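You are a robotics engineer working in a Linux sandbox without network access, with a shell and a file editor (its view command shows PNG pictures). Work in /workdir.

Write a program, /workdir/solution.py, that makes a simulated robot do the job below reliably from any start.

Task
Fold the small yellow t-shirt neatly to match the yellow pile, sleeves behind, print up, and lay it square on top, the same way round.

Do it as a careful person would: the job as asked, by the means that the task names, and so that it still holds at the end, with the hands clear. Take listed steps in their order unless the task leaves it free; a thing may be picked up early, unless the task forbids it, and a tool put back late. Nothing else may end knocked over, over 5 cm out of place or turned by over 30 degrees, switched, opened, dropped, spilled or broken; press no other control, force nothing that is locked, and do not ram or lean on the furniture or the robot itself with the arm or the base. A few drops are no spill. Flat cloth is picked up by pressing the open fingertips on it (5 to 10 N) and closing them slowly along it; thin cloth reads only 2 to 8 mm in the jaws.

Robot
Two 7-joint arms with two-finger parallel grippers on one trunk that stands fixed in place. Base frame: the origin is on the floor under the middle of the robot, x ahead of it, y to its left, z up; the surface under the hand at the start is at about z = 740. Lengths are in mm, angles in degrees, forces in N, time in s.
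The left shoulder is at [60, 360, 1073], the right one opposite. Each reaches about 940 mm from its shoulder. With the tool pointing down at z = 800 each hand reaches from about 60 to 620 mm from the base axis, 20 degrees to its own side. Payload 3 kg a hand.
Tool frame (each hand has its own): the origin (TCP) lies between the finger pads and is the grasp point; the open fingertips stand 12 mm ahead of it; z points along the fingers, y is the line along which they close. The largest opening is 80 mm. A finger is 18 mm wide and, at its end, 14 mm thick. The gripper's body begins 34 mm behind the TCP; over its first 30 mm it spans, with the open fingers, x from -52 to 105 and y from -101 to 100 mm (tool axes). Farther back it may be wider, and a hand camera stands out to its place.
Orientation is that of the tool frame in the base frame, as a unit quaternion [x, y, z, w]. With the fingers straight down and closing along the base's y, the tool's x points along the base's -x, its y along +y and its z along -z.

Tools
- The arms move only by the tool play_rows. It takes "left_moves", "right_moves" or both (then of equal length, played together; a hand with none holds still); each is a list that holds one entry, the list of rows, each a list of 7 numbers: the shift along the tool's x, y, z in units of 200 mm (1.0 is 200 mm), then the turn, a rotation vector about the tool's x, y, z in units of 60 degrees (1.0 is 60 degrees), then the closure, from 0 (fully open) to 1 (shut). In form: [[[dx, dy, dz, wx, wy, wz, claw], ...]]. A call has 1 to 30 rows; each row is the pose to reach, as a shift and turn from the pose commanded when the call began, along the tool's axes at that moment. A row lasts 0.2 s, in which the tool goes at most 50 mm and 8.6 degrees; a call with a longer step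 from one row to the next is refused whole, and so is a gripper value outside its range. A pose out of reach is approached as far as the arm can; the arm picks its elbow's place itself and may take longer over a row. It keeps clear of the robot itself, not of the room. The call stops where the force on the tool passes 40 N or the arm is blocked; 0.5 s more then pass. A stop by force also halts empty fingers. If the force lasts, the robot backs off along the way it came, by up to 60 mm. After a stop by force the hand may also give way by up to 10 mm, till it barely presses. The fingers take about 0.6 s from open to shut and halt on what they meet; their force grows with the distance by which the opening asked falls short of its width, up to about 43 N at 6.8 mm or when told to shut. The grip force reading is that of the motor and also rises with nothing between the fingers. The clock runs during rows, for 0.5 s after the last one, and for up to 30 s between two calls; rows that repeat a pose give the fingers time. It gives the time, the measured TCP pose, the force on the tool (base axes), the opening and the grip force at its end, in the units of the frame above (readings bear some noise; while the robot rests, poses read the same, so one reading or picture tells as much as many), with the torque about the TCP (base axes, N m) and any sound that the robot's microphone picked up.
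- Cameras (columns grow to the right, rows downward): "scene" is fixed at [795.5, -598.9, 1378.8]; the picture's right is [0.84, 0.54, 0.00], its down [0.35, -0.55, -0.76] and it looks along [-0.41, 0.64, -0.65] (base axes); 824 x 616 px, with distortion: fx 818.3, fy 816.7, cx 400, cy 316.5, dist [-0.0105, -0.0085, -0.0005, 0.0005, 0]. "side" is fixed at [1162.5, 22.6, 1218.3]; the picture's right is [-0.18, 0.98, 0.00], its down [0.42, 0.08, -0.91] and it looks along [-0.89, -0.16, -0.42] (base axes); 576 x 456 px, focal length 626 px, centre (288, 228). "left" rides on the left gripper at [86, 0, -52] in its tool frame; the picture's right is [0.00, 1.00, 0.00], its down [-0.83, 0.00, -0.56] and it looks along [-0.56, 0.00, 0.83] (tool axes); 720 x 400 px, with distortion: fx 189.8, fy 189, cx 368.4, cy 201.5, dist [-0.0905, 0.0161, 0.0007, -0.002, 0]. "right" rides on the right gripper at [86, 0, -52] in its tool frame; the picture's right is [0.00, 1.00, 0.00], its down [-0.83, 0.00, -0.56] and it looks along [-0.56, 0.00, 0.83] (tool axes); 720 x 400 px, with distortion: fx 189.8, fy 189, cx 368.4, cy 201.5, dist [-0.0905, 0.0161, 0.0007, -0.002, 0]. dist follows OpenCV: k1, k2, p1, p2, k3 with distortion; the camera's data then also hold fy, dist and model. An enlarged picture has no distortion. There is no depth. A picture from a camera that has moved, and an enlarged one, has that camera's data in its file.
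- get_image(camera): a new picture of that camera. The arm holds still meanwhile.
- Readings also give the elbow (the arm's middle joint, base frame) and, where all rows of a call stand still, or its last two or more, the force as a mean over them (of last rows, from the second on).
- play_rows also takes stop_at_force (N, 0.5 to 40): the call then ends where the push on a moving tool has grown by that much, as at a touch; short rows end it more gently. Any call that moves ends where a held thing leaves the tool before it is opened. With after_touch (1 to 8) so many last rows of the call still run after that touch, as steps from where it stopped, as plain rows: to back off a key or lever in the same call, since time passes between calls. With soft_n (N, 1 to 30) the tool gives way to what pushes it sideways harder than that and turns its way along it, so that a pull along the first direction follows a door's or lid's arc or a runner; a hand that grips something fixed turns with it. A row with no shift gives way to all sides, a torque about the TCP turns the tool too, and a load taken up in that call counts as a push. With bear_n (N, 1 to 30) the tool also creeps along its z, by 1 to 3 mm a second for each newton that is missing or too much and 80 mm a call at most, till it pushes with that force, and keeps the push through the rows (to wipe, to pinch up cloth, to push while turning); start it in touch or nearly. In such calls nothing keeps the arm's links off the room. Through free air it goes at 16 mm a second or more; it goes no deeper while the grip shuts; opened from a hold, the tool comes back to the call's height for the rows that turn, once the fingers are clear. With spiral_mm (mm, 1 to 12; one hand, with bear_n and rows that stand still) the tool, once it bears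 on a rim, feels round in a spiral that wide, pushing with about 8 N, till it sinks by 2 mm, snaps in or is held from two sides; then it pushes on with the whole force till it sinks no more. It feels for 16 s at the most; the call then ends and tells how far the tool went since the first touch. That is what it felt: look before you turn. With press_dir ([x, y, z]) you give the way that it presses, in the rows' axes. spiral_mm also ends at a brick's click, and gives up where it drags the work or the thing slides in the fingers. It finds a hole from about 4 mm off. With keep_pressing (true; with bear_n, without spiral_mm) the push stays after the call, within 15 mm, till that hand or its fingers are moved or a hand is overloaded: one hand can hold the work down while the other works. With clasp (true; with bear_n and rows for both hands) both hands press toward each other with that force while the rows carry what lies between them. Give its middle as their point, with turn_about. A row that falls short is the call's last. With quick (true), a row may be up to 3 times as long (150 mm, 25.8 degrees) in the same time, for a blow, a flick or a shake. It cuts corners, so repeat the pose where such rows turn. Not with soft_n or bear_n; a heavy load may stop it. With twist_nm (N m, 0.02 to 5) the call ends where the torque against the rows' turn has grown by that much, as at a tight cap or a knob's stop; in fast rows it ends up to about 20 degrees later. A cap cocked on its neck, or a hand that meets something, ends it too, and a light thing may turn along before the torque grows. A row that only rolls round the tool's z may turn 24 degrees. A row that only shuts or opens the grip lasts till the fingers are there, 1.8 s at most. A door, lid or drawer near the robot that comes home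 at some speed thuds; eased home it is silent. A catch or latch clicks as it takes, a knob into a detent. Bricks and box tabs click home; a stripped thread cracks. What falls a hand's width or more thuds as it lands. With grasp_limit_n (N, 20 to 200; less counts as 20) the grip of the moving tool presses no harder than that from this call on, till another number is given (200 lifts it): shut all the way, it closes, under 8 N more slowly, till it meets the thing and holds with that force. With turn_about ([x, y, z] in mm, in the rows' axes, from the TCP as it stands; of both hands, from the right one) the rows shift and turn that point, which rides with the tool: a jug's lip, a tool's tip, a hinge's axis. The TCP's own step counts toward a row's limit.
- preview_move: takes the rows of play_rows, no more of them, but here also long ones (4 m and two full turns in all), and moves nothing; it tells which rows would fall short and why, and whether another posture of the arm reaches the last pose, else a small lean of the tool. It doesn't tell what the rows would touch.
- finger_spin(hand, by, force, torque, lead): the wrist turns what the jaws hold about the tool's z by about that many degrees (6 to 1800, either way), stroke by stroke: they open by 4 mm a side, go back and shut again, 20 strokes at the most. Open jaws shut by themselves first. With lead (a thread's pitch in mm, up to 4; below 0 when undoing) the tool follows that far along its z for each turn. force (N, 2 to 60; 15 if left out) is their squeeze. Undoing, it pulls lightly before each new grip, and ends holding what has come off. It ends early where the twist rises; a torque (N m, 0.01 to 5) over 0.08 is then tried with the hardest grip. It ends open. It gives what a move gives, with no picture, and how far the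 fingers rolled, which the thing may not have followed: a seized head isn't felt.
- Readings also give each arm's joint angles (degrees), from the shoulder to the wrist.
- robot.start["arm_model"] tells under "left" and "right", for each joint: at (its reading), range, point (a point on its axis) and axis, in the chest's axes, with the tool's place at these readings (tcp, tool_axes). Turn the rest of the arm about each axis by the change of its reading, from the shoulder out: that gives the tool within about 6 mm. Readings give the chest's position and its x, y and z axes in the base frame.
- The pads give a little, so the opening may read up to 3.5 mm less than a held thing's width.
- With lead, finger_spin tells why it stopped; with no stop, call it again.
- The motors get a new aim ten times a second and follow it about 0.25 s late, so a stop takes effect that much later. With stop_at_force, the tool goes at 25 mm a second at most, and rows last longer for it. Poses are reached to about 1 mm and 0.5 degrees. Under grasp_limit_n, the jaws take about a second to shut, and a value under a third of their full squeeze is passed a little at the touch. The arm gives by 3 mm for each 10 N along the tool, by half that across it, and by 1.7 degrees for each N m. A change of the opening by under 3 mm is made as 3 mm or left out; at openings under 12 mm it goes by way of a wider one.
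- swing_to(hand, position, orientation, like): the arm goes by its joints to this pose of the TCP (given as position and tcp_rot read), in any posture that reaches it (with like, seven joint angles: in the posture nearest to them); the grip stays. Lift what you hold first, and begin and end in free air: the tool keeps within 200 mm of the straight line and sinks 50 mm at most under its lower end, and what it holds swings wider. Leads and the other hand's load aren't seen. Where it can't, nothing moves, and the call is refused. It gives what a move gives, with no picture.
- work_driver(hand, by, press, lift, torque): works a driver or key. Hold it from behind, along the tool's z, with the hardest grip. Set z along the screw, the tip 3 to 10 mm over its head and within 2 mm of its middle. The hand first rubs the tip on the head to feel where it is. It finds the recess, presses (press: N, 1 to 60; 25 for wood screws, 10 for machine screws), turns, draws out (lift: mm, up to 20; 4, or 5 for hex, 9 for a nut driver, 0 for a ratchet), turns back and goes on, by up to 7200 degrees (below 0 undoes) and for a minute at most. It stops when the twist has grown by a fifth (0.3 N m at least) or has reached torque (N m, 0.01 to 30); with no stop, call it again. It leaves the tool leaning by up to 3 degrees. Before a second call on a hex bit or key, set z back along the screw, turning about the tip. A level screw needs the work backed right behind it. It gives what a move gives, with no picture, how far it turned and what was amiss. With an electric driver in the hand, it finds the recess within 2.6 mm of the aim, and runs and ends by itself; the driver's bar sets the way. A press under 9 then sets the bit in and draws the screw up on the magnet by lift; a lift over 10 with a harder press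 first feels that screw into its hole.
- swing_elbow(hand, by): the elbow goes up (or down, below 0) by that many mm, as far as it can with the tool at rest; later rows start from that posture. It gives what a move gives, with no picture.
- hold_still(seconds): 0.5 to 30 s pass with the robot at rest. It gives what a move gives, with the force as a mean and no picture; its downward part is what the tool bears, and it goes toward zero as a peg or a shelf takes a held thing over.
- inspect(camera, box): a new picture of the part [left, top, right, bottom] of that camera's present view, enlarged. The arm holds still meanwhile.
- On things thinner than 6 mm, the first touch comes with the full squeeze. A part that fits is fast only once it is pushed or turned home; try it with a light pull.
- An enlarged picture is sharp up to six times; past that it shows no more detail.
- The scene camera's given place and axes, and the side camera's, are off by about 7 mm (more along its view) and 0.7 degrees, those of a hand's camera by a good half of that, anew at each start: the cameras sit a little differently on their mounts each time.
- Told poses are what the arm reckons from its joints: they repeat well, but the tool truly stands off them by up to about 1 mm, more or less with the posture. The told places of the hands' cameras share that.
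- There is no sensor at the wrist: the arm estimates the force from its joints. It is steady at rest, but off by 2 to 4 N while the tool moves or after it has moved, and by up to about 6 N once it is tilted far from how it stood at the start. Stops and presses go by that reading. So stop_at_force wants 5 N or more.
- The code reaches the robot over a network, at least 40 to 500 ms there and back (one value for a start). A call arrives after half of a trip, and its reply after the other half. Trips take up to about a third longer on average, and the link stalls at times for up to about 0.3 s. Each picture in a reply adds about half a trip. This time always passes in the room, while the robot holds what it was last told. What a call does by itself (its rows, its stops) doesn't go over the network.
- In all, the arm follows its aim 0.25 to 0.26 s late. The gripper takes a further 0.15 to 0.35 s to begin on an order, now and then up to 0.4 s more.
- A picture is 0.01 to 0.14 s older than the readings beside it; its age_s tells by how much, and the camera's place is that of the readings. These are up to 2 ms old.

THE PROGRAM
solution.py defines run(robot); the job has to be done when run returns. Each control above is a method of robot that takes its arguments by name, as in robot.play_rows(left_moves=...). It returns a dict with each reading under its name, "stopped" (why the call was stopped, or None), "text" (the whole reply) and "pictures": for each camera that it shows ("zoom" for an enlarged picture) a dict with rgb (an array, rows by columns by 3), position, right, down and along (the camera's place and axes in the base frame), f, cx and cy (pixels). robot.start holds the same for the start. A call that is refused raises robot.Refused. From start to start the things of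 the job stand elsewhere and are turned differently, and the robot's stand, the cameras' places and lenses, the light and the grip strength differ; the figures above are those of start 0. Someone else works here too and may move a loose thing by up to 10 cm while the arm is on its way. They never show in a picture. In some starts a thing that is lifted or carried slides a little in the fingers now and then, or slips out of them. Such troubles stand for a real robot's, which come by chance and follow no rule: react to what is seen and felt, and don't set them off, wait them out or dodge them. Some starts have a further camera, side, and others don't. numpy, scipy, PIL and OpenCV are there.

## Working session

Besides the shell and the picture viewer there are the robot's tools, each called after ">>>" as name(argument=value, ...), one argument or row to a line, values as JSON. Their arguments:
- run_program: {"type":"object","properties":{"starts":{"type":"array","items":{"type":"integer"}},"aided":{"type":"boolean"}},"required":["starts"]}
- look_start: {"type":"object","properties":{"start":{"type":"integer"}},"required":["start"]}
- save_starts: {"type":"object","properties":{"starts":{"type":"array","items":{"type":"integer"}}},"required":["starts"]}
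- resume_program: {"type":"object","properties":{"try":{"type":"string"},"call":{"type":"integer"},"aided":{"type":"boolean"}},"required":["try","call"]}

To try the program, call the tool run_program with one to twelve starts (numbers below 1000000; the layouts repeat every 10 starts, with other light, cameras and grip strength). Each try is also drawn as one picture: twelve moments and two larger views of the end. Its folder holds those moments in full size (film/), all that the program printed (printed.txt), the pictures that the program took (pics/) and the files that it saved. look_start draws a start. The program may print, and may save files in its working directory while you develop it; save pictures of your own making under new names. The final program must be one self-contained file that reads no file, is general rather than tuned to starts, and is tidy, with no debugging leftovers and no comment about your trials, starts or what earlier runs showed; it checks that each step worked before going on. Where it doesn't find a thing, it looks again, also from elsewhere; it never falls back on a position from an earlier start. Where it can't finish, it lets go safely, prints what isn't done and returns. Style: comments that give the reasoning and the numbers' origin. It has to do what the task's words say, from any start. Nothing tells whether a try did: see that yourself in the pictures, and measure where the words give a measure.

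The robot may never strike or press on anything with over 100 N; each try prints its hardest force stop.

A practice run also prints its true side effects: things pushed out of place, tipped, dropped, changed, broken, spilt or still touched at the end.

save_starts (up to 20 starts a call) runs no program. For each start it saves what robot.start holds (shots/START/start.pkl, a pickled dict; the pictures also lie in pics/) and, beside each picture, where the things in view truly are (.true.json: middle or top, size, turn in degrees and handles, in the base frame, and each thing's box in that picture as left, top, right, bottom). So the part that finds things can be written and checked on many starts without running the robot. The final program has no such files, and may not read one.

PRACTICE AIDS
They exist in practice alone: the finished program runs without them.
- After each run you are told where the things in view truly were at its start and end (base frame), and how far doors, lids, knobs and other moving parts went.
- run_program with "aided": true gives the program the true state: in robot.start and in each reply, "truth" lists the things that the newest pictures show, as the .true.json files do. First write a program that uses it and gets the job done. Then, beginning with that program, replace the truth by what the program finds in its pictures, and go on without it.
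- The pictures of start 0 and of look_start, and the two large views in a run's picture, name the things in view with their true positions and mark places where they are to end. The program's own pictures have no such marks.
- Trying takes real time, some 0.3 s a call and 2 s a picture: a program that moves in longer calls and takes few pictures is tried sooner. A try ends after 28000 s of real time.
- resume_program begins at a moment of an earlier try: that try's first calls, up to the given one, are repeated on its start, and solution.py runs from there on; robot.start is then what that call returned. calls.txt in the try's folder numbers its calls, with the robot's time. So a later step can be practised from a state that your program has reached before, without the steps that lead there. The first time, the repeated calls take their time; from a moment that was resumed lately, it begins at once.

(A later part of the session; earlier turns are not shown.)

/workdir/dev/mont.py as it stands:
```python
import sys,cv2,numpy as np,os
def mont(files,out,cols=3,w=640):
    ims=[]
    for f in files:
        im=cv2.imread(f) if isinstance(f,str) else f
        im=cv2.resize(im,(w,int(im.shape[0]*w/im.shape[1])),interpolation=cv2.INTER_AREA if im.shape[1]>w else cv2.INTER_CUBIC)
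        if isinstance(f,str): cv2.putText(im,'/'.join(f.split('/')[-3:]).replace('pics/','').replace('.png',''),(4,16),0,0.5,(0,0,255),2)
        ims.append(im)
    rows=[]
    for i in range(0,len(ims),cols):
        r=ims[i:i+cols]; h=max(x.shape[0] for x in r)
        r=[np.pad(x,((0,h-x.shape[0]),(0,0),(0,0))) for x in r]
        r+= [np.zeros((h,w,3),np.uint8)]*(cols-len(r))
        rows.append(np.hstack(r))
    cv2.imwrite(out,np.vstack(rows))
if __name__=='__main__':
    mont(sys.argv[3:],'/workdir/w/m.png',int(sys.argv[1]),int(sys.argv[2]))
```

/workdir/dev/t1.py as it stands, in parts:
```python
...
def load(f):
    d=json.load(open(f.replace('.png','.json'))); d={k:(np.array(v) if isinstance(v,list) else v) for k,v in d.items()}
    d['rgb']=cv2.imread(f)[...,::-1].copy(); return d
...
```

```bash
cd /workdir; for s in 60 61 62 64 65 67 69 70 77 78; do echo "== $s"; grep -v truth runs/011_start$s/log.txt | grep -m1 -B5 "TEXT" | cut -c1-420; done
```

```text
== 60
pile (386.43-169.93j) -176.03 3.15 31.5
waist cost 0.08
   MISS left 84.38 [406.5+194.5j  16.8  +0.j  -30.6  +0.j   12.   -7.1j  50.   +0.j ]
   MISS right 77.59 [507.8+134.5j  16.8  +0.j  149.4  +0.j  -12.   +7.1j  50.   +0.j ]
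  t=200.3 (22 rows) L [407. 195. 841.] y-31 w49.6 F[ 0.5 -0.6 -0.6] R [509. 135. 834.] y149 w50.0 F[-1.3  1.9  0.1]
   TEXT ['left hand out of reach, approached as far as the arm can: row 17 (row 17: the arm would meet the other arm; short by 7.0 mm and 0.0 degrees)', "left joints allow a turn about the tool's z of: [160.0, 0.0]", "right joints allow a turn about the tool's z of: [10.0, -130.0]"]
== 61
FLAT (491.74+102.89j) 85.66 miss 13.737731 iou 0.86 neck 3.3148563 up 1 smooth -1
  options [(11.428967893034434, 'lay', 1, 'right')]
   MISS left 154.97 [422.8+481.2j  14.   +0.j  -94.3  +0.j   -0.5  -7.j   56.   +0.j ]
   MISS right 175.71 [298.1+228.9j  14.   +0.j   85.7  +0.j    0.5  +7.j   56.   +0.j ]
  t=94.4 (23 rows) L [447. 450. 904.] y-84 w58.9 F[ 0.6 -1.2 -0.5] R [318. 125. 894.] y73 w56.4 F[-1.2  0.1 -0.2]
   TEXT ['right hand out of reach, approached as far as the arm can: row 14 (row 14: joint 1 at its end (1 is at the shoulder); short by 16.0 mm and 2.0 degrees)', "left joints allow a turn about the tool's z of: [90.0, -260.0]", "right joints allow a turn about the tool's z of: [80.0, -240.0]"]
== 62
  t=17.7 (11 rows) R [659. -58. 835.] y27 w2.4 F[-0.9  1.2 -2.3] L [ 431.  480. 1070.] y0 w80.0 F[ 0.5 -1.4  0.5]
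trail right 0.54 (701-43j) -56.0
   MISS right 268.23 [547.2+185.j 310.   +0.j  34.   +0.j   0.   +0.j   0.   +0.j]
   MISS left 101.34 [475.8+397.7j 367.6  +0.j   -2.8  +0.j   -8.5  +0.8j  80.   +0.j ]
  t=22.8 (30 rows) R [ 460.  305. 1273.] y34 w2.2 F[-0.2  2.2 -2.2] L [ 431.  480. 1070.] y0 w80.0 F[ 0.8 -0.5 -0.9]
   TEXT ['right hand out of reach, approached as far as the arm can: row 22 (row 22: the arm would meet the other arm; short by 12.0 mm and 1.0 degrees)', "left joints allow a turn about the tool's z of: [240.0, 0.0]", "right joints allow a turn about the tool's z of: [90.0, 0.0]"]
== 64
  t=37.6 (3 rows) R [435. 260. 768.] y-2 w4.3 F[-1.   1.6  0.2]
trail right 0.04 (725-24j) -52.0
   MISS right 601.64 [681.9+31.2j  90.  +0.j   38.  +0.j    0.  +0.j    0.  +0.j ]
   MISS left 201.05 [520.8+316.4j 405.1  +0.j   -5.4  +0.j  -16.9  +1.6j  80.   +0.j ]
  t=44.9 (30 rows) R [ 431.  342. 1280.] y31 w4.3 F[-0.8 -0.2 -1.1] L [ 430.  479. 1070.] y-0 w79.6 F[-0.9  0.   0. ]
   TEXT ['right hand out of reach, approached as far as the arm can: row 16 (row 16: the arm would meet the other arm; short by 17.0 mm and 7.0 degrees)', "left joints allow a turn about the tool's z of: [240.0, -100.0]", "right joints allow a turn about the tool's z of: [80.0, -250.0]"]
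== 65
  t=17.2 (11 rows) R [ 696. -118.  835.] y21 w4.8 F[-0.2  1.9  2. ] L [ 430.  480. 1070.] y0 w80.1 F[ 0.2 -0.6  0.1]
trail right 0.51 (781-75j) -52.0
   MISS right 312.33 [629.7+118.6j 278.6  +0.j   38.   +0.j    0.   +0.j    0.   +0.j ]
   MISS left 137.76 [513.4+353.6j 372.9  +0.j   -6.3  +0.j   -9.5  +1.9j  80.   +0.j ]
  t=23.0 (30 rows) R [ 499.  287. 1247.] y38 w4.6 F[ 0.5  0.8 -0.7] L [ 440.  464. 1075.] y-1 w80.1 F[0.6 0.2 0.4]
   TEXT ['right hand out of reach, approached as far as the arm can: row 23 (row 23: the arm would meet the other arm; short by 12.0 mm and 2.0 degrees)', "left joints allow a turn about the tool's z of: [240.0, -20.0]", "right joints allow a turn about the tool's z of: [100.0, -240.0]"]
== 67
  t=38.6 (3 rows) L [ 586. -187.  767.] y44 w3.6 F[ 0.3 -0.5  1.4]
trail left 0.15 (437+231j) 118.0
   MISS left 376.79 [497.4+117.5j 152.9  +0.j   28.   +0.j    0.   +0.j    0.   +0.j ]
   MISS right 287.35 [627.5-198.6j 401.7  +0.j   16.4  +0.j   -8.2  -2.9j  80.   +0.j ]
  t=42.5 (30 rows) L [ 605. -213. 1039.] y42 w3.6 F[ 1.4 -1.4 -0.1] R [ 615. -418.  956.] y10 w80.0 F[ 0.4 -0.5  0.3]
   TEXT ['left hand out of reach, approached as far as the arm can: row 8 (row 8: the arm would meet the other arm; short by 37.0 mm and 3.0 degrees)', "left joints allow a turn about the tool's z of: [40.0, -30.0]", "right joints allow a turn about the tool's z of: [130.0, -200.0]"]
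== 69
   MISS left 5.23 [385.4+332.7j 150.   +0.j  -57.   +0.j    0.   +0.j   56.   +0.j ]
  t=114.3 (17 rows) L [386. 333. 885.] y-57 w55.8 F[-0.9  0.2  0.7] R [302.  42. 890.] y36 w55.8 F[-1.6  0.7  0.2]
   MISS left 444.99 [619.4+97.4j 445.1 +0.j  -25.1 +0.j  -15.4 +7.2j  80.  +0.j ]
   MISS right 519.17 [430.-480.j 330.  +0.j   0.  +0.j   0.  +0.j  56.  +0.j]
  t=115.9 (13 rows) L [386. 332. 888.] y-57 w58.8 F[-0.6 -0.4 -0.4] R [312.  -2. 906.] y34 w55.8 F[-0.1  1.8 -0.1]
   TEXT ['left hand out of reach, approached as far as the arm can: row 2 (row 2: joint 5, 6 at its end (1 is at the shoulder); short by 39.0 mm and 3.0 degrees)', "left joints allow a turn about the tool's z of: [310.0, -10.0]", "right joints allow a turn about the tool's z of: [100.0, -220.0]"]
== 70
  t=248.7 (21 rows) L [408. 204. 760.] y-31 w49.7 F[ 0.4  0.3 10.6] R [516. 139. 759.] y149 w49.9 F[-1.2  0.   2.1]
  t=254.8 (3 rows) L [408. 204. 772.] y-31 w6.2 F[ 0.8  1.  -1.2] R [515. 138. 771.] y149 w6.5 F[-0.8 -0.3 -0.7]
   MISS left 213.71 [501.9-99.6j 297.  +0.j  -85.5 +0.j    1.1-14.j    0.  +0.j ]
   MISS right 202.52 [511.6-224.3j 297.   +0.j   94.5  +0.j   -1.1 +14.j    0.   +0.j ]
  t=258.8 (21 rows) L [ 444.  106. 1034.] y-59 w5.3 F[ 0.6 -2.5 -0.5] R [ 509.  -22. 1034.] y119 w6.5 F[-0.9  3.1 -2.2]
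   TEXT ['left hand out of reach, approached as far as the arm can: row 14 (row 14: the arm would meet the other arm; short by 20.0 mm and 3.0 degrees)', "left joints allow a turn about the tool's z of: [150.0, -190.0]", "right joints allow a turn about the tool's z of: [210.0, -160.0]"]
== 77
  t=120.3 (3 rows) L [727.  21. 767.] y-66 w3.4 F[-0.2 -1.4 -1. ] R [ 626. -252.  768.] y47 w4.2 F[-1.9  0.2 -1.1]
lay 1.1 (356+112j) 74.0 -16.0 482.48
   MISS left 215.56 [604.9+197.7j 205.3  +0.j  -61.6  +0.j    6.2  -1.8j   0.   +0.j ]
   MISS right 197.27 [521.6-92.6j 205.3 +0.j   51.2 +0.j    6.2 -1.8j   0.  +0.j ]
  t=122.4 (30 rows) L [747.  40. 909.] y-65 w3.4 F[ 0.2 -1.5 -1.7] R [ 652. -240.  930.] y48 w4.2 F[ 0.9 -0.8 -2. ]
   TEXT ['left hand out of reach, approached as far as the arm can: row 4 (row 4: joint 1 at its end (1 is at the shoulder); short by 20.0 mm and 0.0 degrees)', "left joints allow a turn about the tool's z of: [190.0, -130.0]", "right joints allow a turn about the tool's z of: [150.0, -210.0]"]
== 78
  t=36.5 (3 rows) R [424. 265. 766.] y-17 w4.2 F[-1.2  0.3 -0.3]
trail right 0.05 (725-18j) -52.0
   MISS right 431.61 [663.9+60.2j 121.4 +0.j   38.  +0.j    0.  +0.j    0.  +0.j ]
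   MISS left 216.89 [514.4+334.6j 399.8  +0.j   -4.2  +0.j  -15.7  +1.2j  80.   +0.j ]
  t=42.6 (30 rows) R [ 425.  304. 1126.] y-3 w4.2 F[-0.6 -0.8 -1.4] L [ 432.  481. 1002.] y10 w79.6 F[-0.8 -0.9  0.4]
   TEXT ['right hand out of reach, approached as far as the arm can: row 10 (row 10: the arm would meet the other arm; short by 40.0 mm and 5.0 degrees)', "left joints allow a turn about the tool's z of: [250.0, -110.0]", "right joints allow a turn about the tool's z of: [30.0, -280.0]"]
```

```bash
cd /workdir; for s in 60 61 65 67 68 69 70 77; do echo "== $s"; grep "^TAIL\|^DIAG\|^FLAT\|^FLAP\|^STRIP\|^END\|^MISHAP\|^corner\|^EMPTY" runs/011_start$s/log.txt | cut -c1-150 | uniq | head -24; done
```

```text
== 60
TAIL 0 267.53
TAIL 1 449.02
DIAG depth 306.88 along -124.02 apart 324.31 cost 0.39 left
FLAT (617.6+279.43j) -129.89 miss 17.102764 iou 0.82 neck 5.166578 up 0 smooth 1
FLAT (619.48+295.69j) -130.34 miss 14.410716 iou 0.85 neck 2.8614128 up 0 smooth 1
FLAT (613.48+317.37j) -123.85 miss 8.512379 iou 0.91 neck 3.188172 up 0 smooth 1
FLAP [np.float64(99.68604041861164), np.float64(66.41044039029964)] hem middle -18.4
STRIP (557.95+336.16j) -115.1 planned (541.12+359.02j) -118.0 slant -5.54 ends [-10.1 383.9] sides [[-102.0, -117.0, -101.0, -97.0, -104.0, -100.0], [
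MISHAP the left arm fell short
corner right (322.75+21.87j)
TAIL 0 361.66
TAIL 1 354.15
TAIL 2 342.7
TAIL 3 348.6
TAIL 4 393.23
DIAG depth 203.34 along -68.11 apart 246.52 cost 0.33 left
== 61
TAIL 0 245.63
TAIL 1 448.56
DIAG depth 305.48 along -111.44 apart 328.83 cost 1.39 right
FLAT (491.74+102.89j) 85.66 miss 13.737731 iou 0.86 neck 3.3148563 up 1 smooth -1
MISHAP the left arm fell short
corner left (731.26+178.37j)
TAIL 0 404.51
MISHAP the right arm fell short
== 65
MISHAP the right arm fell short
TAIL 0 244.85
MISHAP the left arm fell short
MISHAP the right arm fell short
TAIL 0 245.95
MISHAP the left arm fell short
MISHAP the right arm fell short
TAIL 0 244.0
MISHAP the left arm fell short
TAIL 0 235.76
MISHAP the left arm fell short
MISHAP the right arm fell short
TAIL 0 242.09
MISHAP the left arm fell short
MISHAP the right arm fell short
TAIL 0 240.96
MISHAP the left arm fell short
TAIL 0 238.76
MISHAP the left arm fell short
== 67
TAIL 0 260.22
MISHAP the left arm fell short
TAIL 0 420.17
TAIL 1 400.91
TAIL 2 394.73
TAIL 3 420.51
TAIL 4 427.77
DIAG depth 176.4 along 26.63 apart 276.2 cost 0.2 right
corner right (629.49-130.75j)
TAIL 0 402.27
TAIL 1 421.86
TAIL 2 390.87
TAIL 3 406.18
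TAIL 4 385.5
DIAG depth 291.33 along 46.91 apart 338.19 cost 0.11 left
FLAT (620.82+215.3j) -129.5 miss 12.968039 iou 0.87 neck 4.5018177 up 1 smooth 1
FLAT (619.45+228.21j) -126.28 miss 13.571934 iou 0.86 neck 5.4994164 up 1 smooth 1
== 68
TAIL 0 226.01
MISHAP the tail lies out of reach
TAIL 0 225.74
MISHAP the tail lies out of reach
TAIL 0 226.94
MISHAP the tail lies out of reach
TAIL 0 231.46
MISHAP the tail lies out of reach
TAIL 0 229.04
MISHAP the tail lies out of reach
TAIL 0 228.37
MISHAP the tail lies out of reach
TAIL 0 229.22
MISHAP the tail lies out of reach
TAIL 0 229.22
MISHAP the tail lies out of reach
TAIL 0 231.71
MISHAP the tail lies out of reach
TAIL 0 238.34
MISHAP the tail lies out of reach
TAIL 0 244.59
MISHAP the tail lies out of reach
TAIL 0 250.93
MISHAP the tail lies out of reach
== 69
TAIL 0 238.4
TAIL 1 415.89
TAIL 2 459.62
DIAG depth 302.77 along -95.13 apart 332.52 cost 0.17 left
MISHAP the left arm fell short
== 70
TAIL 0 238.36
TAIL 1 399.76
TAIL 2 459.43
DIAG depth 311.34 along -107.85 apart 336.78 cost 0.29 left
FLAT (615.98+282.98j) -128.63 miss 13.41318 iou 0.86 neck 3.7725608 up 0 smooth 1
FLAT (618.51+296.75j) -128.45 miss 15.943924 iou 0.83 neck 2.7689972 up 0 smooth 1
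FLAT (616.85+306.07j) -128.56 miss 11.465505 iou 0.88 neck 3.6625404 up 0 smooth 1
FLAT (598.13+330.61j) -116.33 miss 5.966577 iou 0.94 neck 5.713098 up 0 smooth 1
FLAP [np.float64(95.85790669748921), np.float64(86.40152497725433)] hem middle -2.42
STRIP (564.17+341.71j) -116.13 planned (548.53+351.76j) -120.0 slant -5.14 ends [ -9.3 409. ] sides [[-105.0, -116.0, -115.0, -99.0, -111.0, -92.0], [
MISHAP the left arm fell short
TAIL 0 273.03
MISHAP the right arm fell short
TAIL 0 281.94
TAIL 1 395.85
TAIL 2 415.57
TAIL 3 453.33
== 77
TAIL 0 243.5
TAIL 1 386.12
TAIL 2 405.01
TAIL 3 451.32
DIAG depth 290.88 along -120.49 apart 313.6 cost 0.09 left
MISHAP the left arm fell short
```

```bash
cd /workdir; sed -n 20,30p runs/011_start77/calls.txt | cut -c1-250; python3 -c "
import pickle,numpy as np
np.set_printoptions(precision=3,suppress=True)
s=pickle.load(open('/workdir/shots/0/start.pkl','rb'));m=s['arm_model']
for h in m:
    print(h); 
    for k,v in m[h].items(): print(k,v)
J=pickle.load(open('runs/009_start40/joints.pkl','rb'))
for j in J: print(j['right_position'],j['right_joint angles'],j['right_elbow'])
" | cut -c1-900; grep -v truth runs/011_start77/log.txt | head -48 | cut -c1-150
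```

```text
20 56.4 s play_rows
21 59.6 s play_rows
22 67.8 s play_rows
23 69.8 s play_rows
24 70.2 s inspect
25 74.1 s play_rows
26 78.2 s play_rows
27 85.9 s play_rows
28 87.6 s play_rows
29 88.0 s inspect
30 91.9 s play_rows
left
at [21.58, 1.87, 6.41, 118.51, -0.26, 59.62, 28.14]
range [[-164.0, 164.0], [-99.0, 99.0], [-164.0, 164.0], [6.0, 174.0], [-164.0, 164.0], [-33.0, 179.0], [-209.0, 119.0]]
point [[60.0, 360.0, 0.0], [60.0, 360.0, 0.0], [69.6, 356.2, 315.8], [142.4, 317.5, 313.2], [471.6, 142.1, 190.2], [471.6, 142.1, 190.2], [549.3, 100.7, 83.3]]
axis [[0.0, 0.0, -1.0], [0.3677, 0.9299, 0.0], [-0.0303, 0.012, -0.9995], [0.4691, 0.8831, -0.0036], [-0.7611, 0.4064, 0.5055], [0.4712, 0.882, 0.0003], [-0.0003, -0.0002, 1.0]]
slides [False, False, False, False, False, False, False]
tcp [549.3, 100.7, -16.7]
tool_axes [[-1.0, -0.0005, -0.0003], [-0.0005, 1.0, 0.0002], [0.0003, 0.0002, -1.0]]
right
at [-0.23, -21.32, 3.83, 139.56, 1.55, 61.76, 2.58]
range [[-164.0, 164.0], [-99.0, 99.0], [-164.0, 164.0], [6.0, 174.0], [-164.0, 164.0], [-33.0, 179.0], [-209.0, 119.0]]
point [[60.0, -360.0, 0.0], [60.0, -360.0, 0.0], [-54.9, -359.5, 294.4], [21.8, -354.3, 324.3], [398.6, -335.0, 215.0], [398.6, -335.0, 215.0], [486.4, -331.1, 108.0]]
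axis [[0.0, 0.0, 1.0], [0.0041, 1.0, 0.0], [-0.3635, 0.0015, 0.9316], [-0.0582, 0.998, -0.0243], [0.8798, 0.0398, -0.4737], [-0.0455, 0.999, -0.0005], [-0.0006, -0.0006, -1.0]]
slides [False, False, False, False, False, False, False]
tcp [486.4, -331.1, 8.0]
tool_axes [[-1.0, -0.0004, 0.0006], [-0.0004, 1.0, -0.0006], [-0.0006, -0.0006, -1.0]]
[400.0, -250.9, 1040.2] [18.1, -32.4, -0.3, 154.9, -0.3, 57.4, -71.0] [-33.8, -390.8, 1383.8]
[329.5, -300.7, 989.3] [15.2, -47.0, -3.4, 172.0, -3.0, 54.8, -74.4] [-107.9, -411.0, 1348.9]
[301.3, -304.4, 953.8] [63.4, -82.1, -62.1, 173.8, -61.6, 85.0, -31.2] [-12.0, -667.9, 1155.0]
[301.1, -304.5, 953.8] [63.5, -82.0, -62.1, 173.8, -61.6, 85.0, -31.2] [-12.0, -667.9, 1155.0]
[450.4, -99.6, 1040.1] [118.6, -52.9, -72.4, 132.0, -51.3, 77.0, -17.1] [242.8, -530.0, 1283.0]
[600.1, -0.9, 1039.9] [155.1, -52.5, -98.1, 93.8, -52.4, 81.5, -25.9] [327.9, -395.0, 1256.1]
[515.8, 83.5, 1124.2] [163.8, -48.6, -91.5, 89.2, -48.6, 89.4, -16.8] [312.2, -347.0, 1281.0]
  t=2.6 (7 rows) L [ 544.  233. 1185.] y-15 w80.1 F[ 0.8  0.1 -1.5] R [ 545. -233. 1185.] y15 w80.1 F[-0.9 -1.7 -0.9]
  t=6.0 (5 rows) L [ 698.  260. 1206.] y-9 w80.1 F[-0.7  0.2 -1.1] R [ 698. -260. 1207.] y9 w80.1 F[-0.4 -1.3 -1.4]
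survey 4.68
  t=10.9 (9 rows) R [ 441. -210. 1066.] y22 w80.1 F[-0.3 -1.9 -1.3] L [ 430.  479. 1070.] y0 w80.1 F[ 0.6 -0.3 -0.7]
pile (374.5-234.54j) 179.65 2.92 31.5
  t=14.5 (7 rows) R [ 685. -255. 1091.] y10 w80.1 F[-1.3 -1.1  0. ] L [ 430.  479. 1070.] y0 w80.1 F[-0.7  0.5 -0.8]
  t=21.2 (11 rows) R [ 619. -282.  835.] y8 w4.4 F[ 0.1 -0.1 -1. ] L [ 430.  479. 1070.] y0 w80.1 F[ 0.5  0.1 -0.8]
trail right 0.4 (731-363j) -70.0
  t=28.3 (30 rows) R [ 667. -187.  956.] y20 w4.2 F[-0.3  0.1 -1.6] L [ 555.  162. 1128.] y-22 w80.1 F[-0.7  0.2 -1.7]
  t=30.5 (6 rows) R [ 731. -363.  830.] y20 w4.2 F[-0.5 -0.2 -1.2] L [ 591.    1. 1160.] y-34 w80.1 F[-0.8 -0.6 -0.6]
TAIL 0 243.5
   MISS left 4.64 [726.7-140.8j  15.2  +0.j  -14.6  +0.j   17.4  -4.5j  60.   +0.j ]
  t=35.0 (14 rows) L [ 727. -142.  760.] y-14 w59.7 F[-1.1  0.8  4.6]
   MISS left 4.58 [727.4-141.6j  34.   +0.j  -14.4  +0.j   17.5  -5.j    0.   +0.j ]
  t=41.9 (3 rows) L [ 726. -141.  770.] y-15 w3.6 F[ 0.3 -1.4 -0.7]
trail left 0.13 (413+225j) 124.0
  t=49.9 (30 rows) L [518.  70. 956.] y34 w3.6 F[ 0.8  0.2 -0.2] R [ 593. -237. 1132.] y14 w79.7 F[-1.  -1.3 -1.6]
  t=52.1 (6 rows) L [414. 226. 830.] y34 w3.6 F[ 0.  -0.3 -1.4] R [ 635.  -86. 1156.] y26 w79.7 F[-1.2 -0.8 -0.9]
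TAIL 1 386.12
  t=56.4 (13 rows) R [684. -20. 755.] y46 w59.8 F[-1.9 -0.7  2.1]
  t=59.6 (3 rows) R [683. -20. 766.] y46 w6.6 F[-1.6 -0.7 -1.6]
trail right 0.03 (719-356j) -70.0
  t=67.8 (30 rows) R [ 707. -324.  830.] y20 w6.6 F[-0.9 -1.2 -1.1] L [ 596.   19. 1153.] y-32 w79.9 F[-0.6  0.5 -1.2]
  t=69.8 (1 rows) R [ 720. -356.  830.] y20 w6.6 F[ 0.   0.2 -1. ] L [ 589.    3. 1156.] y-34 w79.9 F[ 0.   0.  -0.2]
TAIL 2 405.01
  t=74.1 (13 rows) L [575.  -1. 756.] y15 w59.7 F[-0.8  1.5  5.3]
  t=78.2 (3 rows) L [573.  -2. 768.] y15 w4.4 F[-0.2 -0.1 -1.9]
trail left 0.06 (413+250j) 120.0
  t=85.9 (30 rows) L [463. 164. 861.] y30 w4.2 F[ 0.6 -1.2 -2. ] R [ 635. -148. 1148.] y20 w79.6 F[-1.8 -2.4 -0.4]
  t=87.6 (3 rows) L [414. 250. 830.] y30 w4.2 F[-0.2  0.3 -1.9] R [ 624.  -67. 1153.] y27 w79.6 F[-1.3 -0.6 -0.7]
TAIL 3 451.32
  t=91.9 (13 rows) R [700. -70. 756.] y35 w60.4 F[-2.3 -1.7  4.4]
  t=96.1 (3 rows) R [699. -71. 768.] y35 w4.2 F[-1.4  1.2 -1.7]
lay 0.44 (462-106j) 138.0 48.0 335.0
  t=104.0 (30 rows) L [302.  40. 769.] y36 w56.4 F[-0.1 -0.3 -0.3] R [ 623. -251.  768.] y42 w56.3 F[-1.9 -0.5 -0.8]
  t=106.5 (4 rows) L [289.  24. 890.] y36 w56.4 F[ 0.7  1.4 -0.5] R [ 610. -267.  890.] y42 w56.3 F[-2.1 -1.  -1.9]
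  t=110.0 (12 rows) R [ 575.   11. 1172.] y36 w77.4 F[-2.4 -1.1 -1.8] L [ 431.  480. 1070.] y0 w56.4 F[-0.4 -0.6 -2.2]
DIAG depth 290.88 along -120.49 apart 313.6 cost 0.09 left
  t=115.9 (20 rows) L [728.  21. 755.] y-66 w59.5 F[ 0.1 -0.6  1.6] R [ 626. -252.  757.] y47 w60.5 F[-2.3 -1.8  6.5]
  t=120.3 (3 rows) L [727.  21. 767.] y-66 w3.4 F[-0.2 -1.4 -1. ] R [ 626. -252.  768.] y47 w4.2 F[-1.9  0.2 -1.1]
lay 1.1 (356+112j) 74.0 -16.0 482.48
   MISS left 215.56 [604.9+197.7j 205.3  +0.j  -61.6  +0.j    6.2  -1.8j   0.   +0.j ]
   MISS right 197.27 [521.6-92.6j 205.3 +0.j   51.2 +0.j    6.2 -1.8j   0.  +0.j ]
  t=122.4 (30 rows) L [747.  40. 909.] y-65 w3.4 F[ 0.2 -1.5 -1.7] R [ 652. -240.  930.] y48 w4.2 F[ 0.9 -0.8 -2. ]
   TEXT ['left hand out of reach, approached as far as the arm can: row 4 (row 4: joint 1 at its end (1 is at the shoulder); short by 20.0 mm and 0.0 
MISHAP the left arm fell short
trail left 0.21 (407+268j) 122.0
   MISS left 252.73 [506.2+109.3j 215.7  +0.j   32.   +0.j    0.   +0.j    0.   +0.j ]
```

```bash
cd /workdir; python3 dev/mont.py 6 300 runs/011_start60/v*[dfs][ilt][ar][gtpi]*.jpg runs/011_start70/v*[dfs][ilt][ar][gtpi]*.jpg runs/011_start67/v*[dfs][ilt][ar][gtpi]*.jpg runs/011_start61/v*[dfs][ilt][ar][gtpi]*.jpg
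```

```text
(no output)
```

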